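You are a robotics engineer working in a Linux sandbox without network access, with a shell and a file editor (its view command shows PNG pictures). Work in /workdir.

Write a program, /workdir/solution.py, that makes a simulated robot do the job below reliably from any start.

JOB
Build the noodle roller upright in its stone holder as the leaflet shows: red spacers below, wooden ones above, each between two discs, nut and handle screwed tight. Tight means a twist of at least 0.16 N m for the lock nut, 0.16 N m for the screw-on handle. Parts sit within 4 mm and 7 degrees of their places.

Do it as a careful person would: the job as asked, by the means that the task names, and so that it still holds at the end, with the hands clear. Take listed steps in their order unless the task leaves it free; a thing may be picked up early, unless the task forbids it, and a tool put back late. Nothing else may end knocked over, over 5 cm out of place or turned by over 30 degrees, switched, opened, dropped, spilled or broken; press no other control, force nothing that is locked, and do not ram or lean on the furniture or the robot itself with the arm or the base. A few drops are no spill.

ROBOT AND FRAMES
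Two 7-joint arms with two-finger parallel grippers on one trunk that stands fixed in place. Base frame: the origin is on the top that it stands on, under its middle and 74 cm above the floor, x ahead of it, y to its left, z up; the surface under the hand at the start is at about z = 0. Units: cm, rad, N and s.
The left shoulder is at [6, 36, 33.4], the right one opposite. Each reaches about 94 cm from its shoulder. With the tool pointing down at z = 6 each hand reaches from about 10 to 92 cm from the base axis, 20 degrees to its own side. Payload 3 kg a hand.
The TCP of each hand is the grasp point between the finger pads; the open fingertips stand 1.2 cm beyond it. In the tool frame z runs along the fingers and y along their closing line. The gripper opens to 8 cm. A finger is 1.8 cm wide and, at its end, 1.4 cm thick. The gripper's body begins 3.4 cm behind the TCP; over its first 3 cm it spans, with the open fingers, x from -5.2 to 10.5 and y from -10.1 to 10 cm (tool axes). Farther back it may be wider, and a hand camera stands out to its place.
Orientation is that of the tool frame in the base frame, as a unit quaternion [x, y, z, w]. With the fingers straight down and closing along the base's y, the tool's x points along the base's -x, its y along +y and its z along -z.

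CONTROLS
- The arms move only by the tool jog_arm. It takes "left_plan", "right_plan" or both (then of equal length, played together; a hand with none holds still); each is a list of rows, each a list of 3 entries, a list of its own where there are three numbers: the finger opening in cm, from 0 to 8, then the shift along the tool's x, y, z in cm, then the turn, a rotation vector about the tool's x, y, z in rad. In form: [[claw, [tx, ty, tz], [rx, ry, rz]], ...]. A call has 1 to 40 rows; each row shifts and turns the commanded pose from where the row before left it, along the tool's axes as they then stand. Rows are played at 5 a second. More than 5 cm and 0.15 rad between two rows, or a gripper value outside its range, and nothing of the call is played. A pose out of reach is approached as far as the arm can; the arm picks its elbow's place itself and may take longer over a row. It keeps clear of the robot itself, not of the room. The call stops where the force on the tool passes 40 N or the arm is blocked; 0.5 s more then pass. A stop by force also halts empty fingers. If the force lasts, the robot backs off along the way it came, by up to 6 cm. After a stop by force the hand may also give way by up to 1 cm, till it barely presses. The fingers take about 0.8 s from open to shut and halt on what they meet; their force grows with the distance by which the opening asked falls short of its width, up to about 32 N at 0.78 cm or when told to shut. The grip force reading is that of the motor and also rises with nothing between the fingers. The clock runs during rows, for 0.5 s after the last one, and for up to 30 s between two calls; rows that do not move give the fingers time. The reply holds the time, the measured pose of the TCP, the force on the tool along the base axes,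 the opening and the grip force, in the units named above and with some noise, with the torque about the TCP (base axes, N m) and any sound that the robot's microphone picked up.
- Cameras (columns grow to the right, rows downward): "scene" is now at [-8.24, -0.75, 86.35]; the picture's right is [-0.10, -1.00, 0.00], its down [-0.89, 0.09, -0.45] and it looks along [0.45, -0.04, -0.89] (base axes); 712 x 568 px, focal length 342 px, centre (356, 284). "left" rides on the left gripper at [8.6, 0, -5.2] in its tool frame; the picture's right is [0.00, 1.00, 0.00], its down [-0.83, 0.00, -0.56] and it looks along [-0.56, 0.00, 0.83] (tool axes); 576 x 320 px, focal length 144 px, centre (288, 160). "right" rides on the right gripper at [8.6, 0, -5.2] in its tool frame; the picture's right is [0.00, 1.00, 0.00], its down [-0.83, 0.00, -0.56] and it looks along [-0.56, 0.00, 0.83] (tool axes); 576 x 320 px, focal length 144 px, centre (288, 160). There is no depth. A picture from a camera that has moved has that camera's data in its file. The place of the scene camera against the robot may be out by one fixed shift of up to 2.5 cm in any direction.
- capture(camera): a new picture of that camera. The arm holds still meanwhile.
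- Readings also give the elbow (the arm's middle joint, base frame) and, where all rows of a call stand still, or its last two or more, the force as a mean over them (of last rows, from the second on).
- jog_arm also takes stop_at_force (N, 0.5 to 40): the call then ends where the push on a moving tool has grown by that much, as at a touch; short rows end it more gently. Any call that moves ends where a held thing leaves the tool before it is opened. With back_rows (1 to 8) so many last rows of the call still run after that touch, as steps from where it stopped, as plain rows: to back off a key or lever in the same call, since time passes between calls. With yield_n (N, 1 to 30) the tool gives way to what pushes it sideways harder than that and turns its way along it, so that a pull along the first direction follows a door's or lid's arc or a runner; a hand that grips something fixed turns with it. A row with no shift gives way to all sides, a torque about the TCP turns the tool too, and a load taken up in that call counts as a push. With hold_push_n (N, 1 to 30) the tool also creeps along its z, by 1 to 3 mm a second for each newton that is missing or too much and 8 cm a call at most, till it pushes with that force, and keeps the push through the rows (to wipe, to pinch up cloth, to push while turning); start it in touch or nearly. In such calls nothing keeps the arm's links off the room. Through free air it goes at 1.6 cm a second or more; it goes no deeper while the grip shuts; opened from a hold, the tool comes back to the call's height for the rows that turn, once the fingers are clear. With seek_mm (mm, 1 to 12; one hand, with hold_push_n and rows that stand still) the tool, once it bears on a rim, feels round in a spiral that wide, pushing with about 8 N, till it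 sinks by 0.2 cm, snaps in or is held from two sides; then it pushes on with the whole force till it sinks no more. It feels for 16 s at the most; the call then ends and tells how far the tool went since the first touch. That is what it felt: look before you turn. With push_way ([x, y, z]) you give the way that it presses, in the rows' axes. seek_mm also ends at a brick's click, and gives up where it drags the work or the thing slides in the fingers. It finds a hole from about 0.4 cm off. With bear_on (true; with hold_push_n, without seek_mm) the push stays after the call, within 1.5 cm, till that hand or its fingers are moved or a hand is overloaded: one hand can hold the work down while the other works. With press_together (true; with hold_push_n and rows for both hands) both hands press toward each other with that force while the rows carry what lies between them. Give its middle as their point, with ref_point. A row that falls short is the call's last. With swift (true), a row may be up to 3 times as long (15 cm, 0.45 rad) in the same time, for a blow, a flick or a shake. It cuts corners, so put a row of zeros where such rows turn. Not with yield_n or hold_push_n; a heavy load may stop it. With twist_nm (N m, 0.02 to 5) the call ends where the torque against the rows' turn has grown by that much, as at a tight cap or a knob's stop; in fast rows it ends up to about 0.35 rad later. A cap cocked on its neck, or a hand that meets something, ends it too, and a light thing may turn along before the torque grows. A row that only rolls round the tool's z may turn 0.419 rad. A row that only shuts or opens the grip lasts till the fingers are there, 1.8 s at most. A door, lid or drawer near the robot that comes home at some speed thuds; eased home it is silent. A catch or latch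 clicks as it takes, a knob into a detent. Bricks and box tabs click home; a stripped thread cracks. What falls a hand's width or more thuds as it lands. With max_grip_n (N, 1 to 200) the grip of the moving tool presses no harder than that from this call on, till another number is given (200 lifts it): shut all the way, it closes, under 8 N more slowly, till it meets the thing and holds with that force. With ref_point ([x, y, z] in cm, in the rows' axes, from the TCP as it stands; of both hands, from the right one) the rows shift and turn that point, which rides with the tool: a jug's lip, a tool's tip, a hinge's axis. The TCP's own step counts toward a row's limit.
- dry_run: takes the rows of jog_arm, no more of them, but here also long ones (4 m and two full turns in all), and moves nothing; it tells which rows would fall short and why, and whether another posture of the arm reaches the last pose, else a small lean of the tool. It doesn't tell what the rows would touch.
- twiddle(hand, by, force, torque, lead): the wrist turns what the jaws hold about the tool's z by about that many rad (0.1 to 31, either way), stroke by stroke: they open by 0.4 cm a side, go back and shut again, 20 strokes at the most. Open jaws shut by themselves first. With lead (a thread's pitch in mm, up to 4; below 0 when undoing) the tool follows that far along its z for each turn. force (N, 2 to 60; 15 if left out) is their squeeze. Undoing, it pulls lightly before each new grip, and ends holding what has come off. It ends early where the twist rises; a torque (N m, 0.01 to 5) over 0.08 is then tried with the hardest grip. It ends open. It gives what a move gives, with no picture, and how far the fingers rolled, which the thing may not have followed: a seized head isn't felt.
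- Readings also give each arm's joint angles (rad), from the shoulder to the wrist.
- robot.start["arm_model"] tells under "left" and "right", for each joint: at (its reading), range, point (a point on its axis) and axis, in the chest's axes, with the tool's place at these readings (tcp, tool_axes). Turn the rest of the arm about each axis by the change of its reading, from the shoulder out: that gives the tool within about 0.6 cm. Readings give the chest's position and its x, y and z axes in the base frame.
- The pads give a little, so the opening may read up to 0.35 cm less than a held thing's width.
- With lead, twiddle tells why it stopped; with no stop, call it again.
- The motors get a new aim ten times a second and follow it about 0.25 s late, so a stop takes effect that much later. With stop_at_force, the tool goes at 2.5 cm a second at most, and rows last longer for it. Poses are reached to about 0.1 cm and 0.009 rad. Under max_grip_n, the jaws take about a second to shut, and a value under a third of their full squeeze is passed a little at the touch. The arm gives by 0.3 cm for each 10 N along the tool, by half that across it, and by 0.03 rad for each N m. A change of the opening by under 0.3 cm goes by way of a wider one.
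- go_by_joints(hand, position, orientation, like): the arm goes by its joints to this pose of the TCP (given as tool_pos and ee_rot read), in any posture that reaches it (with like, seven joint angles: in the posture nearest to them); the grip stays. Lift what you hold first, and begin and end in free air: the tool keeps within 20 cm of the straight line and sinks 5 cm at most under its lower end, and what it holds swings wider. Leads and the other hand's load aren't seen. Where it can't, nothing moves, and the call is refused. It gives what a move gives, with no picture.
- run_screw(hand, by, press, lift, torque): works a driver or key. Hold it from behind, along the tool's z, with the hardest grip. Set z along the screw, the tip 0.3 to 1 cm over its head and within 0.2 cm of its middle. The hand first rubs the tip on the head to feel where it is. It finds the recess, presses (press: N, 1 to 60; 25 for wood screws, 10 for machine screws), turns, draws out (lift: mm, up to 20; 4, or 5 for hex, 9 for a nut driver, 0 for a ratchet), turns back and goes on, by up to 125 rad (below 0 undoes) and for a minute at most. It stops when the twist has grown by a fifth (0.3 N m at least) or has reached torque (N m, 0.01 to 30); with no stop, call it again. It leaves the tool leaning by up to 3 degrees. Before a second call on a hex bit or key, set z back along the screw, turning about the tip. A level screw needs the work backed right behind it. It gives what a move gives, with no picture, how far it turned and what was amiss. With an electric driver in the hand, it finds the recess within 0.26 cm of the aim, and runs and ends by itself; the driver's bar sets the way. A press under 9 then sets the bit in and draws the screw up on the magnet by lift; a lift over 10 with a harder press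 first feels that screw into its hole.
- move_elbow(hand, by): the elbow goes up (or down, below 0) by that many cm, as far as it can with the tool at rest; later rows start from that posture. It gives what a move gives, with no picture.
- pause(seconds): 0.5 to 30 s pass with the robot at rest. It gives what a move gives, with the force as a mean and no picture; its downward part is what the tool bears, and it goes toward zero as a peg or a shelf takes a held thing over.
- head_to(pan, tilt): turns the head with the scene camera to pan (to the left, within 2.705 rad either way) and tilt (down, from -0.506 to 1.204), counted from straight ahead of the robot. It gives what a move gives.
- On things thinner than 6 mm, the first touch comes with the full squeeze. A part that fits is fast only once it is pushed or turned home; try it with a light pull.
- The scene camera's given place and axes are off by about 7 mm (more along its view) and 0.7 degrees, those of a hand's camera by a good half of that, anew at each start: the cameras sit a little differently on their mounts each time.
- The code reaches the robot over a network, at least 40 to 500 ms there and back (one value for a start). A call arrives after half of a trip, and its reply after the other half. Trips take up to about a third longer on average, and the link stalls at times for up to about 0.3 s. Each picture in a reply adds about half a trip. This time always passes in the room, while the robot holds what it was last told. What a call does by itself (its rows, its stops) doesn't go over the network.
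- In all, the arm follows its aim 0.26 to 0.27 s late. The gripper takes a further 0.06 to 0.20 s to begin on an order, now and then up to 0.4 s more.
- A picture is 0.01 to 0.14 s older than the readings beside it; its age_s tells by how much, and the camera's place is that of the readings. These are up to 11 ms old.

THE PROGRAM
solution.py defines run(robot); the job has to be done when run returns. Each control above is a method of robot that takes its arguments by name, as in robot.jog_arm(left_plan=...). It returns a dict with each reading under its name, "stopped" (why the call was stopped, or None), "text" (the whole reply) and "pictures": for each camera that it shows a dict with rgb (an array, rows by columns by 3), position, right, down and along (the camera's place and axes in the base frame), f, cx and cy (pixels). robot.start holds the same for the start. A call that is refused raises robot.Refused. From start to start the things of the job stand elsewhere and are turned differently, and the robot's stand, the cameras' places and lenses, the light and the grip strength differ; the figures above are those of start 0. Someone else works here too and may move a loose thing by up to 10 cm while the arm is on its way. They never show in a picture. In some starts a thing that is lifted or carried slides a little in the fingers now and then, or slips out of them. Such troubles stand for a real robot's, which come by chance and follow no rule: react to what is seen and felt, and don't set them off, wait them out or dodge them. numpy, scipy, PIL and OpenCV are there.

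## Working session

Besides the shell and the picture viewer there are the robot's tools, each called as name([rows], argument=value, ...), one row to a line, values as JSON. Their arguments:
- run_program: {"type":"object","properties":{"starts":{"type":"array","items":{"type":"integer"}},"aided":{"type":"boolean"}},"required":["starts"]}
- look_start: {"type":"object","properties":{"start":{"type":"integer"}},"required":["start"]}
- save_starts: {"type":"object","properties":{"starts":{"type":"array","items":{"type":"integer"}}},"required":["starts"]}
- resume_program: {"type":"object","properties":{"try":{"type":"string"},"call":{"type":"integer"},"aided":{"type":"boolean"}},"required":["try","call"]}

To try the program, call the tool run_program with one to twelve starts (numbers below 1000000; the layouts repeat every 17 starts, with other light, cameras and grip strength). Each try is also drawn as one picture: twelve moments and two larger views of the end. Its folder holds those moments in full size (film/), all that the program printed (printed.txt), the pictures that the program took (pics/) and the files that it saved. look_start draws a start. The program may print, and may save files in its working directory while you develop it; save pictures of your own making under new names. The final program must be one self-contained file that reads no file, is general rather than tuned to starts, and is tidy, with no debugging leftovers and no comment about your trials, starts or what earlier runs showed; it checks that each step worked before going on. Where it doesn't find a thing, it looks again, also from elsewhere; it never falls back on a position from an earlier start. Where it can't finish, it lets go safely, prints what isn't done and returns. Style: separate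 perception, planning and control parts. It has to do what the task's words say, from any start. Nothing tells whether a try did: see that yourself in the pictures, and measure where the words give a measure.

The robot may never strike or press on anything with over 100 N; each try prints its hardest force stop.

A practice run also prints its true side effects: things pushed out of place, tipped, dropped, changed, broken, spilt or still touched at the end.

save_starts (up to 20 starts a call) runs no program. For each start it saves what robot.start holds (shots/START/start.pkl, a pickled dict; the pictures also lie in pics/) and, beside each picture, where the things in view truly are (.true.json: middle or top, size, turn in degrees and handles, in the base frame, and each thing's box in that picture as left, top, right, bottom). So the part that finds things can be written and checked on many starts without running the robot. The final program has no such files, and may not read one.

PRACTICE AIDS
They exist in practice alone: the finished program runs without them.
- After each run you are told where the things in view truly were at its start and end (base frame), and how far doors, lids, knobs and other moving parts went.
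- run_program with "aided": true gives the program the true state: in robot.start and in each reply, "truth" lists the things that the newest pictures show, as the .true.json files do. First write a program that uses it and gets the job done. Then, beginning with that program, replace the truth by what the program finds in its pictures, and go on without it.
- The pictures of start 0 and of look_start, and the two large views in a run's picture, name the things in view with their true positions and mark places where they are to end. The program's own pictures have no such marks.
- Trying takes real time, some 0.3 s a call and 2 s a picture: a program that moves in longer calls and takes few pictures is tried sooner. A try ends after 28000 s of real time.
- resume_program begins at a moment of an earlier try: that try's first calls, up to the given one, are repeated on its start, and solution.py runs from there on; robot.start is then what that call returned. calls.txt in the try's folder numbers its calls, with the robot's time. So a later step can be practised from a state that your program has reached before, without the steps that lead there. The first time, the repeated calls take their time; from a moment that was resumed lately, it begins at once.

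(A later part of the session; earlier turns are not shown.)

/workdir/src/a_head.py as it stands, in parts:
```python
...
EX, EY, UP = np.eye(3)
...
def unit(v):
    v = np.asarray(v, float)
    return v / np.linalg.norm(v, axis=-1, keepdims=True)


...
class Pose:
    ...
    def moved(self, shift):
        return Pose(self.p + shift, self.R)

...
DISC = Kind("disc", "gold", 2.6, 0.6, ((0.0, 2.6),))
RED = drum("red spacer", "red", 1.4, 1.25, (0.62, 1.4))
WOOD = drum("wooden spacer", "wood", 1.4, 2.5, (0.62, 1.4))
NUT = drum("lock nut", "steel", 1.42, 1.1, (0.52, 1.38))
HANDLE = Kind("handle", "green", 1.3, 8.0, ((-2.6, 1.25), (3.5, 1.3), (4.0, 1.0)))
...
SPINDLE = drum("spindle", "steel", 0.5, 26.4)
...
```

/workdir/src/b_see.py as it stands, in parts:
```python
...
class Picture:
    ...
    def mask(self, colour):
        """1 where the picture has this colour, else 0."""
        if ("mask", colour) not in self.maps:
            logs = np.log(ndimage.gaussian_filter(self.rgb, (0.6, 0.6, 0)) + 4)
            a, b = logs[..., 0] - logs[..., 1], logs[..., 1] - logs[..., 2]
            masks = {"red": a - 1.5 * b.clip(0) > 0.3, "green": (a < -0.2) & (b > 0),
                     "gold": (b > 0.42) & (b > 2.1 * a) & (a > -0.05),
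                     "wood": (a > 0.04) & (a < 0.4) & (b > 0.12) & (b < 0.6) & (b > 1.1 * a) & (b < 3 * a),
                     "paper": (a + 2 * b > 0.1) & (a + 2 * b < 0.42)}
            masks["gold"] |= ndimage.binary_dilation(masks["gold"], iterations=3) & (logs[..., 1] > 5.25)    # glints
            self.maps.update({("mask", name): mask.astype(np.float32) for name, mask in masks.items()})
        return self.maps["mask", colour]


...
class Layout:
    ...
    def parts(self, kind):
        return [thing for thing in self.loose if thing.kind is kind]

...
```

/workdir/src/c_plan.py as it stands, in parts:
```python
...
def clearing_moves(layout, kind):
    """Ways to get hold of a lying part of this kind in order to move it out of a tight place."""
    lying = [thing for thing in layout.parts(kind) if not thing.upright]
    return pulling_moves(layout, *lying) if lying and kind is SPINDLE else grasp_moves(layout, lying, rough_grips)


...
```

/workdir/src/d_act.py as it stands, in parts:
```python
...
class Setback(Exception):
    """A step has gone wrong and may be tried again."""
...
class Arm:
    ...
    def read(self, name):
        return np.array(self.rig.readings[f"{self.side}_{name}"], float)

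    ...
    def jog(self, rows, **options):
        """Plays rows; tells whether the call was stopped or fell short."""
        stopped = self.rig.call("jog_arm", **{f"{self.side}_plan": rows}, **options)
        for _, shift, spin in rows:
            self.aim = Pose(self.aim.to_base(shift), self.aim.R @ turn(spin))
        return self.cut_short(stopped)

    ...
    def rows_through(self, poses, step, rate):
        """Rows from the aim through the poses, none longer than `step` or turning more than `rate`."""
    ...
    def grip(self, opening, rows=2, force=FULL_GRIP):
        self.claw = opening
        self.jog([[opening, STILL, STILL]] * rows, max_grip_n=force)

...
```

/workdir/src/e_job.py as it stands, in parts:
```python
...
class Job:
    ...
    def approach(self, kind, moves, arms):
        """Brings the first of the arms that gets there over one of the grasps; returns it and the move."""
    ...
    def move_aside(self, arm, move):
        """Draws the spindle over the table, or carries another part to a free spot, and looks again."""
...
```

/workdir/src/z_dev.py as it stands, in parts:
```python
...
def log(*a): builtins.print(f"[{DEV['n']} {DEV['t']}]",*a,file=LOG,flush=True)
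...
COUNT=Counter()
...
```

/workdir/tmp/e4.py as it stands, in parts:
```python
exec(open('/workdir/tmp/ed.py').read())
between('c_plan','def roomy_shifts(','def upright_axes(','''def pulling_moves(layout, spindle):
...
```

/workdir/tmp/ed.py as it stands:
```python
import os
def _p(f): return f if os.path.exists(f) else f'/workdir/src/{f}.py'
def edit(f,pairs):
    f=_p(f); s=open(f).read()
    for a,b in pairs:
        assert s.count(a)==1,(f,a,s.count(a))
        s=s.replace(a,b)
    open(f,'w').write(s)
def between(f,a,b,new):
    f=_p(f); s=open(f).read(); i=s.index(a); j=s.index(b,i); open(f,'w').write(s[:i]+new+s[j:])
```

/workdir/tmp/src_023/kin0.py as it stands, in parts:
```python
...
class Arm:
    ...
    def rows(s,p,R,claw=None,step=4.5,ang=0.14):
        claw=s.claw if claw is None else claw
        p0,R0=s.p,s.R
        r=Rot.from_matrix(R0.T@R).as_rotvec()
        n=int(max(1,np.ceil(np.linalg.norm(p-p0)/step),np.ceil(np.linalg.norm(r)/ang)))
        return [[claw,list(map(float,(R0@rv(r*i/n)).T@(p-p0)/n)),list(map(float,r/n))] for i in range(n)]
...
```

```bash
cd /workdir; cat src/e_job.py
```

```text
# ======================================================================================
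# The job
# ======================================================================================

ATTEMPTS = 6
VIEWS = ((np.pi, 29.0), (-np.pi / 2, 20.0), (0.0, 24.0), (np.pi / 2, 19.0))    # yaw and distance
TRIALS = ((0, 0), (0, 0), (0.22, 0), (-0.22, 0), (0, 0.22), (0, -0.22), (0.45, 0), (-0.45, 0),
          (0.3, 0.3), (-0.3, 0.3), (0.3, -0.3), (-0.3, -0.3))                  # offsets over a hole
CRAMPED = 3.5               # a grasp that costs more than this leaves the hand little room
SHORT_SLIDE = 3.5           # a part may slide this far to its seat by itself
PAD_REACH = 1.1             # a part that has slid farther across the pads is taken anew
WRIST_START, STROKE = 0.8, np.pi
SNUG, TIGHT, ENOUGH = 0.1, 0.28, 0.2                                           # twists in N m


class Job:
    def __init__(self, robot):
        self.rig, self.layout = Rig(robot), Layout()
        self.left, self.right = self.rig.arms
        self.taken_at = None        # the pose in which the last part was taken
        self.steadying = False      # whether the right hand holds the spindle
        self.tours = 0              # how often the hands have looked around

    def steps(self):
        """What is to be done, in order."""
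        return ([("finding the parts", self.first_look), ("standing the spindle in the holder", self.stand_spindle)]
                + [(f"part {number} of the stack ({kind.name})", lambda kind=kind: self.stack(kind))
                   for number, kind in enumerate(STACK, 1)]
                + [(f"screwing the {kind.name} tight", lambda kind=kind: self.screw_on(kind)) for kind in (NUT, HANDLE)]
                + [("the last check", self.finish)])

    def attempt(self, name, step):
        """Does a step; after a setback it clears the hands, looks at everything again and starts over."""
        for attempt in range(ATTEMPTS):
            try:
                if attempt:
                    self.clear_hands()
                    self.look_around()
                step()
                return True
            except (Setback, self.rig.robot.Refused) as setback:
                print(f"Setback in {name}: {setback}")
        return False

    @property
    def room(self):
        return room_of(self.layout)

    # ---- Looking

    def rest(self, arm):
        arm.reach(rest_moves(arm.side), self.room, "its rest")

    def first_look(self):
        if self.layout.holder is None:
            for arm in self.rig.arms:
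                arm.shift(max(38 - arm.pose.p[2], 0) * UP)
            self.look_around()
        if self.layout.missing():
            raise Setback("not seen: " + ", ".join(kind.name for kind in self.layout.missing()))
        self.layout.pegs = [Thing(PEG, np.r_[thing.centre[:2], PEG.length / 2])
                            for thing in self.layout.parts(DISC)]

    def look_around(self):
        """Looks from both rests and then from several sides, other ones each time.
        The views also trim the cameras' mounts."""
        layout, swing = self.layout, (0.0, 0.6, -0.6)[self.tours % 3]
        self.tours += 1
        for arm in self.rig.arms:
            self.rest(arm)
        overview, pictures = self.rig.look("scene", np.zeros(6)), []
        if not layout.survey(overview, [arm.look() for arm in self.rig.arms]):
            raise Setback("the leaflet or the holder is not to be seen")
        for arm, sign in zip(self.rig.arms, (1, -1)):
            own = [thing.centre for thing in layout.loose if sign * (thing.centre[1] - layout.holder.centre[1]) > 0]
            spot = np.mean(own + [layout.holder.centre + 14 * sign * EY] * 3, 0)
            for yaw, distance in VIEWS:
                if arm.travel(view_moves(spot, yaw + swing, distance, self.room), self.room):
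                    pictures.append(arm.look())
            self.rest(arm)
            pictures.append(arm.look())
        if layout.tip is None:
            layout.survey(overview, pictures)
            marks = [thing for thing in layout.loose if thing.upright and thing.kind in (DISC, RED, WOOD)]
            calibrate(marks + [layout.holder], pictures, [layout.leaflet])
        layout.survey(overview, pictures)

    # ---- Taking and putting back

    def approach(self, kind, moves, arms):
        """Brings the first of the arms that gets there over one of the grasps; returns it and the move."""
        for arm in arms if moves else ():
            if self.layout.disturbed(arm.look()):
                raise Setback("a part is no longer where it was")
            arm.grip(opening_for(kind), 1)
            move = arm.travel(moves, self.room)
            if move:
                return arm, move
            self.rest(arm)
        return None

    def fetch(self, kind, arms):
        """Lifts a loose part of this kind; returns the arm that holds it.
        A part that lies where the hand has little room is first moved aside."""
        layout = self.layout
        for _ in range(3):
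            roomy = [move for move in grasp_moves(layout, layout.parts(kind)) if move.cost < CRAMPED]
            if found := self.approach(kind, roomy, arms):
                return self.lift(*found)
            if not (found := self.approach(kind, clearing_moves(layout, kind), arms)):
                break
            self.move_aside(*found)
        if found := self.approach(kind, grasp_moves(layout, layout.parts(kind)), arms):
            return self.lift(*found)
        raise Setback(f"no {kind.name} is within reach")

    def take(self, arm, move):
        """Looks at the part once more, goes down round it and closes the fingers; returns it in tool axes."""
        layout, name, planned = self.layout, move.thing.kind.name, move.way[0]
        if arm.pose.p[2] > planned.p[2] + HOVER + 1 and arm.feel((planned.p[2] + HOVER - arm.aim.p[2]) * UP):
            raise Setback(f"something is in the way above the {name}")
        picture = arm.look()
        thing = find_near(move.thing, [picture], layout.wedges(), layout.others(move.thing))
        if thing is None or np.linalg.norm(thing.centre - move.thing.centre) > 1.5 or layout.disturbed(picture):
            raise Setback(f"the {name} or a part beside it is no longer where it was")
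        swing = turn_vector(turn_onto(move.thing.axis, thing.axis))
        goal = planned.moved(thing.centre - move.thing.centre).turned(swing, thing.centre)
        if arm.line(Pose(np.r_[goal.p[:2], arm.aim.p[2]], goal.R)) or arm.feel(goal.p - arm.aim.p, 6.0):
            if arm.pose.p[2] - FINGERTIP > thing.centre[2] - (0.0 if thing.upright else 0.4):
                raise Setback(f"the fingers did not get round the {name}")
            goal = Pose(np.r_[goal.p[:2], arm.pose.p[2]], goal.R)        # they stand on the table or the board
        arm.settle(np.zeros(3), goal.p, 0.12)
        self.taken_at = arm.pose
        arm.grip(0.0)
        layout.loose.remove(move.thing)
        return thing.carried(self.taken_at.inverse())

    def lift(self, arm, move):
        part = self.take(arm, move)
        arm.check_width(part.kind)
        arm.held = squared(part, not move.thing.upright)
        arm.shift(HOVER * UP, 1.8)
        return arm

    def move_aside(self, arm, move):
        """Draws the spindle over the table, or carries another part to a free spot, and looks again."""
        arm.held = self.take(arm, move)
        if arm.held.kind is SPINDLE:
            arm.feel(move.goal.p - move.way[0].p + 0.2 * UP, 8.0)
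            self.let_go(arm, arm.aim.moved(-0.2 * UP))
        else:
            arm.shift(HOVER * UP, 1.8)
            self.put_down(arm)
        self.look_around()

    def put_down(self, arm):
        """Sets the spindle back where it lay, any other part on a free spot."""
        kind = arm.held.kind
        if kind is SPINDLE:
            self.layout.tip = None
            moves = [Move(self.taken_at.moved(rise * UP), [self.taken_at], 0.1 * rise) for rise in (HOVER, 2 * HOVER)]
        else:
            moves = setting_moves(self.layout, arm.held, self.taken_at)
        self.let_go(arm, arm.reach(moves, self.room, f"put the {kind.name} down").goal)

    def let_go(self, arm, pose):
        """Lowers the held part to where it rests in this pose, and leaves it there."""
        part = arm.held.carried(pose)
        arm.feel(pose.p - 0.4 * UP - arm.aim.p, 4.0)
        arm.shift(0.05 * UP)
        self.layout.loose.append(part)
        arm.release(opening_for(part.kind))
        arm.shift(HOVER * UP)

    def back_off(self, arm):
        """Draws a hand that is near something away from it."""
        if self.room.hand_gap([arm.pose], arm.hand())[0] < 3 or arm.pose.p[2] < 6:
            level_tool = abs(arm.pose.R[2, 2]) < 0.7 and not arm.held
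            arm.feel(WAY_OUT * (-unit(arm.pose.R[:, 2] * (1, 1, 0)) if level_tool else UP), 15.0)

    def open_up(self, arm):
        """Opens a hand that carries nothing, and draws it away."""
        self.steadying = self.steadying and arm is not self.right
        if not arm.held:
            arm.grip(max(arm.claw, 4.8), 3)
        self.back_off(arm)

    def clear_hands(self):
        """Leaves both hands open, empty and away from things."""
        for arm in self.rig.arms:
            self.open_up(arm)
        for arm in self.rig.arms:
            if arm.held:
                self.rest(arm.other)
                self.put_down(arm)

    # ---- The spindle

    def stand_spindle(self):
        if self.layout.tip is None:
            self.insert_spindle(self.fetch(SPINDLE, self.rig.arms))
        self.sight_tip(self.left)

    def insert_spindle(self, arm):
        layout = self.layout
        mouth = layout.holder.centre + HOLDER.length / 2 * UP
        moves = upright_moves(arm.held, mouth, 4.0, HOLDER.length - BORE_FLOOR)
        arm.reach(clear_moves(moves, self.room, hand_balls(arm.width), 0.5), self.room, "the holder")
        self.sight_spindle(arm)
        mouth = layout.holder.centre + HOLDER.length / 2 * UP
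        layout.tip = np.r_[mouth[:2], TIP_HEIGHT]     # should it slip now, it may end up standing
        held = arm.held.carried(arm.pose)
        arm.line(arm.aim.turned(turn_vector(turn_onto(held.axis, UP)), held.foot))
        for offset in TRIALS[1:]:
            arm.settle(arm.held.foot, mouth + 1.6 * np.r_[offset, 0] + 0.8 * UP)
            arm.feel((BORE_FLOOR - mouth[2] - 1.6) * UP, 6.0)
            if arm.held.carried(arm.pose).foot[2] < BORE_FLOOR + 1.0:
                break
            arm.shift(1.0 * UP)
        else:
            raise Setback("the spindle does not go into the holder")
        layout.tip = np.r_[arm.held.carried(arm.pose).centre[:2], TIP_HEIGHT]
        arm.release(4.0)
        self.back_off(arm)
        self.rest(arm)

    def sight_spindle(self, arm):
        """Has the other hand's camera look at the holder and at the grip that hangs over it."""
        layout, watcher, pictures = self.layout, arm.other, []
        sign = 1 if watcher is self.right else -1
        for bearing in (sign * 0.75, sign * 1.85):
            if watcher.travel(view_moves(layout.holder.centre + 6 * UP, bearing, 27.0, self.room, 0.4), self.room):
                pictures.append(watcher.look())
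        self.rest(watcher)
        held = arm.held.carried(arm.pose)
        grip = locate(held.piece(GRIP, GRIP_AT), pictures, np.diag([1.2, 1.2, 0.5]))
        holder = locate(layout.holder, pictures, level(0.4))
        if grip is None or holder is None:
            raise Setback("the holder or the spindle's grip is not where it should be")
        pinch = held.centre + ((arm.pose.p - held.centre) @ held.axis) * held.axis
        axis = unit(pinch - grip.centre)
        layout.holder = holder
        arm.held = Thing(SPINDLE, grip.centre - GRIP_AT * axis, axis).carried(arm.pose.inverse())

    def sight_tip(self, arm):
        """Finds the standing spindle's tip from above, from two sides."""
        layout, pictures = self.layout, []
        for yaw in (-np.pi / 2, np.pi):
            if arm.travel(view_moves(layout.tip, yaw, 13.5, self.room), self.room):
                pictures.append(arm.look())
        self.rest(arm)
        tip = find_tip(layout, pictures, 0.8)
        if tip is None:
            layout.tip = None
            raise Setback("the spindle does not stand in the holder")
        layout.tip = tip

    # ---- Discs and spacers

    def sight_load(self, arm, missed):
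        """Looks past the held part at the tip, and at how the part sits in the fingers. The picture
        cannot tell a slide across the fingers from one along them: for all but a disc that takes a touch."""
        layout, kind = self.layout, arm.held.kind
        arm.settle(arm.held.foot, layout.tip + LOOK_HEIGHT * UP + arm.aim.R @ looking_shift(arm.held), 0.5)
        picture, pose = arm.look(), arm.pose
        tip = find_tip(layout, [picture], 0.25)
        if tip is None:
            raise Setback("the spindle's tip is not where it was")
        layout.tip = tip if np.linalg.norm(tip - layout.tip) > 0.2 else (tip + layout.tip) / 2
        if kind is DISC or missed and kind is not HANDLE:
            seen = find_held(arm.held, pose, picture)
            if seen and (missed or np.linalg.norm(seen.centre - arm.held.centre) > 0.3):
                arm.held = seen
            if abs(seen.centre[0]) > PAD_REACH if seen else missed:
                raise Setback(f"the {kind.name} has slid in the fingers")
        arm.check_width(kind)

    def slide_on(self, arm, depth, enough, lower=False):
        """Brings the held part down over the tip by `depth` at most; returns by how much, once that is `enough`.
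        A part that comes down on the tip tells by that how deep it hangs in the fingers."""
        layout, kind = self.layout, arm.held.kind
        moves = threading_moves(arm.held, layout.tip, depth)
        move = arm.reach(lowering_moves(layout, arm.held, moves) if lower else moves, self.room, "the spindle's tip")
        sideways = move.entry.R[:, 1]
        for number, offset in enumerate(TRIALS):
            heights = [0.9, -depth]
            if number < 2:
                self.sight_load(arm, missed=number > 0)
                heights.insert(0, LOOK_HEIGHT)
            over = layout.tip + offset[0] * np.cross(UP, sideways) + offset[1] * sideways
            for height, next_height in zip(heights, heights[1:]):
                arm.settle(arm.held.foot, over + height * UP, 0.3 if height == LOOK_HEIGHT else 0.06)
                if arm.feel((next_height - height) * UP, 4.0):
                    break
            sunk = layout.tip[2] - arm.held.carried(arm.pose).foot[2]
            if sunk > enough:
                return sunk
            if sunk < -0.15:
                arm.held = arm.held.at(arm.held.centre + sunk * arm.held.axis)
            arm.shift(0.9 * UP)
        raise Setback(f"the {kind.name} does not go over the tip")

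    def lower(self, arm):
        """Takes a part down the spindle to its seat. The tip would meet a hand that points down, so the
        hand first swings round the part, which the spindle keeps level between lightly closed fingers."""
        pivot = arm.pose.to_base(pinch_of(arm.held))
        held, arm.held = arm.held.carried(arm.pose), None
        arm.grip(0.0, 2, LIGHT_GRIP)
        for _ in range(3):
            if not arm.follow(swing_poses(arm.aim, pivot, 10), rate=0.08, stop_at_force=15.0):
                break
        goal = arm.aim.moved((self.layout.stack_top() + LET_GO - held.foot[2]) * UP)
        for _ in range(4):
            if not arm.line(goal, 0.5, stop_at_force=12.0) or arm.pose.apart(goal) < 1.5:
                break
            arm.shift(0.4 * UP)

    def lies_on_stack(self, kind):
        """Looks from either side whether a part of this kind is the stack's top."""
        layout = self.layout
        for arm, yaw in zip(self.rig.arms, (-np.pi / 2, np.pi / 2)):
            moves = view_moves(np.r_[layout.tip[:2], layout.stack_top()], yaw, 20.0, self.room, 0.3)
            seen = arm.travel(moves, self.room) and layout.shows_on_top(arm.look(), kind)
            self.rest(arm)
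            if seen:
                return True
        return False

    def stack(self, kind):
        """Adds a part to the stack, unless one that is gone from the table has already fallen onto it."""
        layout = self.layout
        if layout.missing()[kind] and self.lies_on_stack(kind):
            return layout.mounted.append(kind)
        sides = [thing.centre[1] - layout.holder.centre[1] for thing in layout.parts(kind)]
        arms = self.rig.arms[::1 if sides and np.median(sides) > -6 else -1]
        arm = self.fetch(kind, arms)
        taken = arm.held.carried(self.taken_at)
        if kind is DISC and not (taken.level and taken.centre[2] > PEG_HEIGHT - 0.2):
            self.put_down(arm)          # on a peg the fingers get a deeper hold of it
            self.rest(arm)
            arm = self.fetch(kind, arms)
        depth = 1.5 + kind.length / 2
        deep = TIP_HEIGHT - depth - layout.stack_top() > SHORT_SLIDE
        self.slide_on(arm, depth, 1.1, deep)
        if deep:
            self.lower(arm)
        arm.release(opening_for(kind))
        self.back_off(arm)
        if not layout.shows_on_top(arm.look(), kind):
            raise Setback(f"the {kind.name} does not show on top of the stack")
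        self.rest(arm)
        layout.mounted.append(kind)

    # ---- Nut and handle

    def steady(self):
        """The right hand takes the spindle's grip so that it cannot turn along."""
        arm = self.right
        arm.grip(5.0, 1)
        move = arm.reach(steadying_moves(self.layout), self.room, "the spindle's grip")
        way = unit(move.goal.p - move.entry.p)
        if arm.feel(move.goal.p - 2 * way - arm.aim.p):
            raise Setback("the hand met something beside the holder")
        arm.settle(np.zeros(3), move.goal.p - 2 * way)
        if arm.feel(2 * way, 4.0):
            raise Setback("the hand met something beside the spindle's grip")
        arm.settle(np.zeros(3), move.goal.p, 0.1)
        arm.grip(0.0)
        arm.check_width(GRIP)
        self.steadying = True

    def turn_over(self):
        """The right hand takes the left hand's part by its other end and puts it down."""
        giver, taker = self.rig.arms
        giver.shift(WAY_OUT * UP)
        self.open_up(taker)
        self.rest(taker)
        giver.reach(offering_moves(giver.held), self.room, "the other hand")
        part = giver.held.carried(giver.pose)
        taker.reach(accepting_moves(part, giver.pose), self.room, "the other hand")
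        middle = (FINGERTIP + 0.18 - part.kind.length / 2) * UP
        for short in (2.5, 0.0):
            goal = part.centre - short * part.axis
            if taker.feel(goal - taker.pose.to_base(middle)):
                raise Setback("the hands do not get to each other")
            taker.settle(middle, goal, 0.1)
        taker.grip(0.0)
        taker.check_width(part.kind)
        taker.held = Thing(part.kind, middle, -UP)
        giver.release(opening_for(part.kind))
        giver.shift(1.5 * HOVER * part.axis)
        self.rest(giver)
        self.put_down(taker)
        self.rest(taker)

    def put_on_thread(self, kind):
        """Sets a part on the start of the thread. The nut's thread takes from one end only, and
        its ends look alike: a nut that slips past the thread is turned over."""
        arm, depth = self.left, TIP_HEIGHT - (SEATS[kind] + TRAVEL - kind.length / 2)
        for _ in range(3):
            self.fetch(kind, [arm])
            if not self.steadying:
                self.rest(arm)
                self.steady()
            if self.slide_on(arm, depth + 0.75, 0.6 * depth) < depth + 0.45 or kind is not NUT:
                arm.release(opening_for(kind))
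                return self.back_off(arm)
            self.turn_over()
        raise Setback(f"the {kind.name} does not take the thread")

    def feel_height(self, arm, kind):
        """Touches the top of the part on the thread from above; returns how far it is over its seat."""
        arm.grip(1.9 if kind is NUT else 0.5)
        touching = np.r_[self.layout.tip[:2], SEATS[kind] + kind.length / 2 + FINGERTIP]
        arm.settle(np.zeros(3), touching + (TRAVEL + 1.2) * UP, 0.12)
        arm.feel(-(TRAVEL + 2.0) * UP, 4.0)
        height = arm.pose.p[2] - touching[2]
        arm.shift(0.5 * UP)
        return height

    def screw_on(self, kind):
        layout, arm = self.layout, self.left
        if kind not in layout.mounted and not layout.missing()[kind]:
            self.put_on_thread(kind)
        layout.mounted += [kind] * (kind not in layout.mounted)
        if not self.steadying:
            self.steady()
        poses = [Pose(np.r_[layout.tip[:2], SEATS[kind] + kind.length / 2], pointing_down(yaw)) for yaw in YAWS]
        arm.reach([Move(pose.moved(HOVER * UP), [pose]) for pose in poses], self.room, f"the {kind.name}", WRIST_START)
        height = self.feel_height(arm, kind)
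        if height < -0.5:
            layout.mounted.remove(kind)
            raise Setback(f"the {kind.name} does not sit on the thread")
        self.screw_down(arm, Thing(kind, np.r_[layout.tip[:2], SEATS[kind] + min(height, TRAVEL + 0.1)]))
        if self.feel_height(arm, kind) > 0.4:
            raise Setback(f"the {kind.name} is tight above its seat")
        arm.shift(HOVER * UP)
        self.rest(arm)

    def screw_down(self, arm, part):
        """Turns the part on the thread, stroke by stroke, until it is home and tight."""
        kind, lead = part.kind, PITCH * STROKE / (2 * np.pi)
        above = 2.0 if kind is HANDLE else 0.85
        arm.grip(opening_for(kind))
        if arm.feel(part.centre + above * UP - arm.aim.p):
            raise Setback(f"the fingers met something beside the {kind.name}")
        for _ in range(int((part.centre[2] - SEATS[kind]) / lead) + 8):
            arm.settle(above * UP, part.centre, 0.12)
            arm.grip(0.0)
            arm.check_width(kind)
            start, advance = arm.aim, np.clip(part.centre[2] - SEATS[kind], 0.0, lead)
            snug = arm.roll(STROKE, advance, twist_nm=SNUG)
            part.centre = part.centre - advance * UP
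            tight = snug and self.tighten(arm)
            arm.grip(4.0, 2)
            if tight:
                arm.shift((kind.length / 2 + FINGERTIP + TRAVEL + 1.2 - above) * UP)
                return
            turned = turn_vector(start.R.T @ arm.aim.R @ turn(-STROKE / 2 * UP))[2] + STROKE / 2
            arm.roll(-turned, rate=0.4)
        raise Setback(f"the {kind.name} does not come tight")

    def tighten(self, arm):
        """Turns on in small steps until the twist is well over what is asked; tells whether it got there."""
        twists = []
        for _ in range(12):
            arm.roll(0.05, rate=0.025, still=5)
            twists.append(arm.read("wrist_torque")[2])
            if len(twists) > 1 and np.mean(twists[-2:]) > TIGHT:
                return True
        return np.mean(twists[-4:]) > ENOUGH

    def finish(self):
        """Lets go and looks whether the roller stands upright by itself."""
        layout, arm = self.layout, self.left
        self.clear_hands()
        self.rest(self.right)
        handle = Thing(HANDLE, np.r_[layout.tip[:2], SEATS[HANDLE]])
        arm.reach(view_moves(handle.centre, -np.pi / 2, 20.0, self.room, 0.3), self.room, "a view of the roller")
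        handle = locate(handle, [arm.look()], level(0.5))
        self.rest(arm)
        if handle is None or np.linalg.norm((handle.centre - layout.holder.centre)[:2]) > 1.5:
            raise Setback("the handle is not to be seen over the holder")


def run(robot):
    job = Job(robot)
    steps = job.steps()
    for number, (name, step) in enumerate(steps):
        if not job.attempt(name, step):
            job.attempt("letting go", job.clear_hands)
            print("Not done: " + "; ".join(name for name, _ in steps[number:]))
            return
    print("The roller stands in its holder, with the nut and the handle tight.")
```

```bash
cd /workdir; cat src/z_dev.py; cat tmp/build.sh; cat tmp/q10.py; cat tmp/r8.py; ls tmp/faults.py; ls runs
```

```text
# ---------------- development only ----------------
import pickle, time, traceback, builtins, os
np.set_printoptions(suppress=True,linewidth=220,precision=2)
LOG=open('log.txt','w'); DEV=dict(n=0,t=0,truth=[],looks=[],job=None)
def log(*a): builtins.print(f"[{DEV['n']} {DEV['t']}]",*a,file=LOG,flush=True)
def print(*a): log('PRINT',*a); builtins.print(f"[{DEV['n']} {DEV['t']}]",*[str(x)[:900 if 'Trace' in str(x) or 'File' in str(x) else 130] for x in a])
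NAMES={DISC:'fluted disc',RED:'short spacer',WOOD:'long spacer',NUT:'lock nut',HANDLE:'screw-on handle',HOLDER:'stone holder',SPINDLE:'roller spindle'}
def tru(t):
    c=[x for x in DEV['truth'] if x['name']==NAMES.get(t.kind)]
    if not c: return ''
    x=min(c,key=lambda x:np.linalg.norm(np.array(x['centre'])-t.centre)); return f"true{x['centre']} tilt {x['tilt']} err{t.centre-x['centre']}"
def ts(t): return 'None' if t is None else f"{t.kind.name} {t.centre} {'' if abs(t.axis[2]-1)<1e-6 else t.axis}"
REAL={}
class Proxy:
    def __init__(s,r): s.r=r; s.start={**(pickle.load(open(RESUME,'rb'))['start'] if RESUME else {}),**r.start}; s.Refused=r.Refused
    def __getattr__(s,name):
        def f(**kw):
            DEV['n']+=1
            t0=time.time()
            try: r=getattr(s.r,name)(**kw)
            except s.Refused as e:
                REAL['refused']=REAL.get('refused',np.zeros(2))+(1,time.time()-t0)
                log('REFUSED',name,kw.get('hand'),np.array(kw.get('position',0)),str(e)[:150]); raise
            DEV['t']=r.get('t',DEV['t']); REAL[name]=REAL.get(name,np.zeros(2))+(1,time.time()-t0)
            if name=='dry_run':
                log('DRY',r['text'][:300].replace('\n',' | ')); return r
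            if name=='capture':
                DEV['truth']=r.get('truth',[]); return r
            side=kw.get('hand') or ('left' if 'left_plan' in kw else 'right')
            extra=[l[:170] for l in r['text'].split('\n') if not l.startswith(('t:','stops so','left_','right_','chest','head','left joints','right joints'))]
            log(' ',side[0],name[:3],len(kw.get(side+'_plan',[])) or '',{k:v for k,v in kw.items() if k in('stop_at_force','twist_nm')} or '',r[side+'_tool_pos'],'F',r[side+'_wrist_force'],'T',r[side+'_wrist_torque'],'w',r[side+'_grip_width'],'q',np.array(r[side+'_joint angles']),'g',r[side+'_grasp_force'],extra or '')
            return r
        return f
def wrap(owner,name,after):
    g=owner[name] if isinstance(owner,dict) else getattr(owner,name)
    def f(*a,**k):
        t=time.process_time(); r=g(*a,**k); after(r,time.process_time()-t,*a,**k); return r
    owner.__setitem__(name,f) if isinstance(owner,dict) else setattr(owner,name,f)
G=globals()
def _look(r,dt,arm):
    r.n=DEV['n']; DEV['looks'].append(dict(n=DEV['n'],side=arm.side,mount=arm.mount.copy(),pose=(arm.pose.p,arm.pose.R),balls=[np.concatenate(p) for p in zip(*[a.balls(hand_balls(a.width)) for a in arm.rig.arms])],truth=DEV['truth'],held=arm.held and (arm.held.kind.name,arm.held.centre.copy(),arm.held.axis.copy()),tip=DEV['job'].layout.tip))
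    log('LOOK',arm.side)
wrap(Arm,'look',_look)
def _survey(r,dt,L,overview,pics):
    high,low=pics[:2],pics[2:]
    log(f'SURVEY {r} {dt:.1f}s pics {len(high)}+{len(low)} missing',{k.name:v for k,v in L.missing().items()},ts(L.holder),L.leaflet and L.leaflet[1])
    if low:
        for t in L.loose: log('      ',ts(t),tru(t))
        if L.tip is None: pickle.dump(dict(leaflet=L.leaflet,holder=L.holder.centre,loose=[(t.kind.name,t.centre,t.axis) for t in L.loose]),open('layout.pkl','wb'))
wrap(Layout,'survey',_survey)
wrap(G,'calibrate',lambda r,dt,*a: log(f'CALIB {dt:.1f}s',[(a.mount[:3],np.degrees(a.mount[3:])) for a in DEV['job'].rig.arms]))
wrap(G,'find_near',lambda r,dt,t,*a: log('NEAR',ts(r),'moved',r and r.centre-t.centre,tru(r or t)))
def _tip(r,dt,L,P,d):
    tip=L.tip
    c=[x for x in DEV['truth'] if x['name']=='roller spindle']
    log('TIP',r,'moved',None if r is None else r-tip,c and (c[0]['centre'],c[0]['tilt'],c[0]['yaw']))
wrap(G,'find_tip',_tip)
wrap(G,'find_held',lambda r,dt,h,pose,P: log('HELD',ts(h),'->',r and r.centre-h.centre,tru(h.carried(pose))))
wrap(Layout,'shows_on_top',lambda r,dt,L,P,k: log('ONTOP',k.name,r))
wrap(Layout,'disturbed',lambda r,dt,L,P: r and log('DISTURBED'))
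wrap(Arm,'travel',lambda r,dt,arm,moves,*a,**k: log(f'TRAVEL {arm.side} {dt:.1f}s of {len(moves)} cost',r and round(r.cost,2),'q',arm.joints))
wrap(Job,'sight_spindle',lambda r,dt,J,arm: log('SPINDLE in hand',ts(arm.held),tru(arm.held.carried(arm.pose)),ts(J.layout.holder),tru(J.layout.holder)))
KINDS={k.name:k for k in (DISC,RED,WOOD,NUT,HANDLE,SPINDLE,HOLDER)}
def plain(t): return t and (t.kind.name,t.centre,t.axis)
def unplain(t): return t and Thing(KINDS[t[0]],np.array(t[1]),np.array(t[2]))
def save(s,name):
    L=s.layout
    pickle.dump(dict(step=name,start={k:v for k,v in s.rig.robot.start.items() if k in('arm_model','chest position','chest axes')},leaflet=L.leaflet,holder=plain(L.holder),loose=[plain(t) for t in L.loose],tip=L.tip,mounted=[k.name for k in L.mounted],pegs=[t.centre for t in L.pegs],
        mounts=[a.mount for a in s.rig.arms],claws=[a.claw for a in s.rig.arms],steadying=bool(s.steadying)),open(f"state{DEV['n']}.pkl",'wb'))
_init=Job.__init__
def init(s,robot):
    _init(s,robot); DEV['job']=s; DEV['skip']=None
    if RESUME:
        S=pickle.load(open(RESUME,'rb')); L=s.layout; DEV['skip']=S['step']; DEV['n']=int(RESUME.split('state')[1][:-4])
        L.leaflet,L.holder,L.loose,L.tip,L.mounted=S['leaflet'],unplain(S['holder']),[unplain(t) for t in S['loose']],S['tip'],[KINDS[k] for k in S['mounted']]
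        for a,m,c in zip(s.rig.arms,S['mounts'],S['claws']): a.mount[:]=m; a.claw=c
        s.steadying=S['steadying']; L.pegs=[Thing(PEG,c) for c in S.get('pegs',[])]
Job.__init__=init
_attempt=Job.attempt
def attempt(s,name,step):
    if DEV['skip'] not in(None,name): return True
    DEV['skip']=None; save(s,name)
    log('STEP',name); r=_attempt(s,name,step); pickle.dump(DEV['looks'],open('looks.pkl','wb'))
    if STOP_AFTER and STOP_AFTER in name: save(s,[n for n,_ in s.steps()][[n for n,_ in s.steps()].index(name)+1]); raise KeyboardInterrupt
    return r
Job.attempt=attempt
FAULTS={0:{(DISC,2):'lift',(RED,2):'tilt',(NUT,1):'flip'},7:{(DISC,3):'table',(WOOD,1):'tilt',(HANDLE,1):'tilt'},12:{(SPINDLE,1):'lift',(RED,1):'lift',(NUT,1):'lift'},
 15:{(DISC,1):'tip',(WOOD,2):'lift',(HANDLE,1):'lift'},16:{(RED,1):'tip',(DISC,6):'table',(NUT,1):'table'},2:{(WOOD,3):'tilt',(DISC,7):'lift',(NUT,1):'flip'},
 3:{(RED,3):'tilt',(DISC,5):'lift',(HANDLE,1):'tilt'},13:{(DISC,4):'lift',(WOOD,1):'table',(NUT,1):'tip'}}
if os.path.exists('/workdir/tmp/faults.py'): exec(open('/workdir/tmp/faults.py').read())
COUNT=Counter()
def which(robot):
    d=[np.linalg.norm(np.array(pickle.load(open(f'/workdir/shots/{s}/start.pkl','rb'))['right_tool_pos'])-robot.start['right_tool_pos']) for s in range(17)]
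    return int(np.argmin(d)) if min(d)<.3 else None
def let_fall(arm):
    log('FAULT drop',arm.pose.p); held,arm.held=arm.held,None; arm.grip(arm.width+1.2,3); arm.shift(2*UP); arm.held=held; arm.grip(0.0)
    raise Setback('test drop')
_lift=Job.lift
def lift(s,arm,move):
    _lift(s,arm,move); kind=arm.held.kind; COUNT[kind]+=1
    mode=DEV['mode']=FAULTS.get(DEV['start'],{}).get((kind,COUNT[kind]))
    if mode=='lift': arm.shift(-3*UP+.9*arm.aim.R[:,0]); let_fall(arm)
    if mode in('table','tilt'):
        mv=setting_moves(s.layout,arm.held,Pose(np.array([30,10 if arm.side=='left' else -10,0]),s.taken_at.R))
        if mode=='tilt':
            mv=[Move(m.entry,[m.entry.turned(1.0*m.entry.R[:,1],m.entry.p).moved(-3.5*UP)],m.cost) for m in mv]; mv=clear_moves(mv,s.room,arm.hand(),.3)
        m=arm.reach(mv,s.room,'test')
        if mode=='tilt': arm.line(m.goal)
        let_fall(arm)
    if mode=='flip': log('FAULT flip'); s.turn_over(); raise Setback('test flip')
    return arm
Job.lift=lift
_sight=Job.sight_load
def sight_load(s,arm,missed):
    _sight(s,arm,missed)
    if DEV.get('mode')=='tip': DEV['mode']=None; arm.settle(arm.held.foot,s.layout.tip+UP+.25*EY); let_fall(arm)
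Job.sight_load=sight_load
_run=run
def run(robot):
    t=time.time(); DEV['start']=None if RESUME else which(robot); log('START',DEV['start'])
    try: _run(Proxy(robot))
    except KeyboardInterrupt: pass
    except Exception: print(traceback.format_exc()[-900:]); pickle.dump(DEV['looks'],open('looks.pkl','wb'))
    log('REAL',round(time.time()-t),'cpu',round(time.process_time()),REAL)
#!/bin/bash
# build.sh dev [stop-after] | final
cd /workdir; cat src/a_head.py src/b_see.py src/c_plan.py src/d_act.py src/e_job.py > solution.py
if [ "$1" = dev ]; then cat src/z_dev.py >> solution.py; echo "STOP_AFTER='$2'; RESUME='${3:+/workdir/runs/$3}'" >> solution.py; fi
python3 -c "import solution" && wc -l solution.py; rm -rf __pycache__
from q6 import *
NM={DISC:'fluted disc',RED:'short spacer',WOOD:'long spacer',NUT:'lock nut',HANDLE:'screw-on handle',SPINDLE:'roller spindle'}
def check(L,Ps):
    T={}
    for P in Ps:
        for x in P.l['truth']:
            T.setdefault(x['name'],{})[tuple(np.round(x['centre'],0))]=x
    out=[]; worst=0
    for t in L.loose:
        c=list(T.get(NM[t.kind],{}).values())
        if not c: out.append(f'{t.kind.name}@{t.centre} NO TRUTH'); continue
        x=min(c,key=lambda x:np.linalg.norm(x['centre']-t.centre)); e=t.centre-x['centre']; tilt=np.degrees(np.arccos(min(abs(t.axis[2]),1)))
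        if np.linalg.norm(e)>.6 or (t.kind is not SPINDLE and abs(tilt-min(x['tilt'],180-x['tilt']))>10): out.append(f"{t.kind.name}@{t.centre} tilt {tilt:.0f} true {x['centre']} {x['tilt']}")
        else: worst=max(worst,np.linalg.norm(e[:2]))
    return f'worst {worst:.2f}',out,{k.name:v for k,v in L.missing().items()}
if __name__=='__main__':
  for run in sys.argv[1:]:
    s=int(run.split('start')[1]); S=scene(s)
    for n,g in enumerate(surveys(run)[:6]):
        Ps=looks(run,lambda l:l['n'] in g)
        L=Layout() if n==0 else laststate(run,g[0])
        t=time.time(); L.survey(S,Ps); print(run,g[0],round(time.time()-t,1),len(L.loose),*check(L,Ps),flush=True)
from q10 import *
Ps=looks('023_start5',lambda l:l['n'] in (439,)); P=Ps[0]
L=laststate('023_start5',430); top=Thing(WOOD,np.r_[L.tip[:2],L.stack_top()+2.5]); pts=top.ring(0,1.05,24); near=(pts-top.centre)@(P.stated.p-top.centre)>0
im=np.ascontiguousarray(P.raw[...,::-1]); m=cv2.cvtColor((P.mask('wood')*255).astype('u1'),cv2.COLOR_GRAY2BGR)
for p in P.project(pts[near]).round().astype(int): im[p[1],p[0]]=(255,0,255); m[p[1],p[0]]=(255,0,255)
print(share_coloured(P,['wood'],pts[near]),P.rgb[tuple(P.project(pts[near]).round().astype(int).T[::-1])])
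mont([cv2.resize(x[60:260,150:430],None,fx=2,fy=2) for x in (im,m)],2)
002_start0
003_start0
004_start0
005_start0
006_start0
007_start0
008_start0
009_start0
010_start0
011_start0
012_start0
013_start0
014_start0
015_start1
015_start10
015_start11
015_start12
015_start2
015_start3
015_start4
015_start5
015_start6
015_start7
015_start8
015_start9
016_start7
017_start1
017_start10
017_start13
017_start2
017_start4
017_start7
018_start0
018_start2
018_start4
018_start7
019_start0
020_start1
020_start10
020_start11
020_start13
020_start14
020_start2
020_start3
020_start4
020_start5
020_start6
020_start8
020_start9
021_start5
022_start5
023_start0
023_start11
023_start12
023_start13
023_start15
023_start16
023_start2
023_start3
023_start4
023_start5
023_start7
023_start9ls: cannot access 'tmp/faults.py': No such file or directory
```

```bash
cd /workdir; cat > tmp/e1.py <<'EOF'
exec(open('/workdir/tmp/ed.py').read())
edit('b_see',[("""            a, b = logs[..., 0] - logs[..., 1], logs[..., 1] - logs[..., 2]
""","""            a, b = logs[..., 0] - logs[..., 1], logs[..., 1] - logs[..., 2]
            clipped = 0.04 * (logs[..., 0] > 5.4)        # what the red may have lost in a glare
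"""),
("""(b > 1.1 * a) & (b < 3 * a),""","""(b > 1.1 * a)
                     & (b < 3 * (a + clipped)),""")])
EOF
python3 tmp/e1.py; tmp/build.sh dev ""; cd tmp; python3 r8.py; timeout 560 python3 q10.py 023_start13 023_start9 023_start7 023_start3
```

```text
2139 solution.py
1.0 [[250.48 232.   183.32]
 [249.46 232.   183.32]
 [252.51 237.   188.9 ]
 [250.48 229.   179.6 ]
 [242.37 211.   158.19]
 [246.42 223.   172.15]
 [250.48 229.   180.53]
 [250.48 234.   187.04]
 [250.48 232.   181.46]
 [248.45 229.   178.67]
 [250.48 235.   190.76]
 [250.48 234.   187.97]]
023_start13 11 12.1 16 worst 0.18 [] {}
023_start13 244 9.9 10 worst 0.20 [] {}
023_start13 366 10.3 9 worst 0.23 [] {}
023_start13 427 9.8 9 worst 0.14 [] {}
023_start13 481 9.9 9 worst 0.18 [] {}
023_start9 13 11.3 16 worst 0.25 [] {}
023_start9 121 10.8 14 worst 0.20 [] {}
023_start9 277 9.9 10 worst 0.18 [] {}
023_start9 303 10.2 10 worst 0.22 [] {}
023_start9 334 9.8 10 worst 0.18 [] {}
023_start9 371 10.2 10 worst 0.16 [] {}
023_start7 12 12.8 16 worst 0.15 [] {}
023_start7 238 10.6 11 worst 0.14 [] {}
023_start7 306 10.7 10 worst 0.16 [] {}
023_start7 411 10.1 8 worst 0.12 [] {}
023_start7 628 9.4 2 worst 0.25 [] {}
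023_start7 787 5.3 1 worst 0.28 [] {}
023_start3 12 12.1 16 worst 0.23 [] {}
023_start3 239 10.1 10 worst 0.17 [] {}
023_start3 290 10.0 10 worst 0.16 [] {}
023_start3 415 9.3 7 worst 0.13 [] {}
023_start3 734 5.2 1 worst 0.24 [] {}
023_start3 775 5.3 1 worst 0.48 [] {}
```

```bash
cd /workdir; cat > tmp/e1.py <<'EOF'
exec(open('/workdir/tmp/ed.py').read())
edit('z_dev',[("""    if mode=='flip':""","""    if mode=='air':
        log('FAULT air'); way=unit((s.layout.holder.centre-arm.aim.p)*(1,1,0))*.5+UP*.9; rows=arm.rows_through([arm.aim.moved(7*way)],1.2,.1)
        for r in rows[2:]: r[0]=arm.width+1.2
        held,arm.held=arm.held,None; arm.jog(rows); arm.held=held; arm.grip(0.0); raise Setback('test drop')
    if mode=='flip':"""),
("""_sight=Job.sight_load""","""_fetch=Job.fetch
def fetch(s,kind,arms):
    if FAULTS.get(DEV['start'],{}).get((kind,0))=='aside' and not COUNT['aside',kind] and any(not t.upright for t in s.layout.parts(kind)):
        COUNT['aside',kind]+=1; log('FAULT aside'); found=s.approach(kind,clearing_moves(s.layout,kind),arms); log('aside',bool(found))
        if found: s.move_aside(*found)
    return _fetch(s,kind,arms)
Job.fetch=fetch
_sight=Job.sight_load""")])
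EOF
python3 tmp/e1.py
cat > tmp/faults.py <<'EOF'
FAULTS={7:{(DISC,3):'table',(WOOD,1):'tilt',(WOOD,0):'aside',(HANDLE,1):'tilt'},
 2:{(WOOD,3):'tilt',(DISC,7):'lift',(NUT,1):'flip',(RED,1):'air'},
 3:{(RED,3):'tilt',(RED,0):'aside',(DISC,5):'lift',(HANDLE,1):'tilt',(HANDLE,0):'aside'},
 13:{(DISC,4):'lift',(WOOD,1):'table',(NUT,1):'tip'},
 9:{(DISC,2):'air',(WOOD,1):'air'},
 1:{(SPINDLE,0):'aside',(RED,2):'air',(NUT,1):'air'},
 6:{(DISC,1):'air',(HANDLE,1):'air'},
 8:{(SPINDLE,1):'air',(WOOD,2):'air'},
 10:{(DISC,5):'air',(RED,3):'air'},
 14:{(WOOD,3):'air',(NUT,1):'air'}}
EOF
tmp/build.sh dev ""; mkdir -p tmp/src_024; cp src/*.py tmp/src_024/
```

```text
2150 solution.py
```

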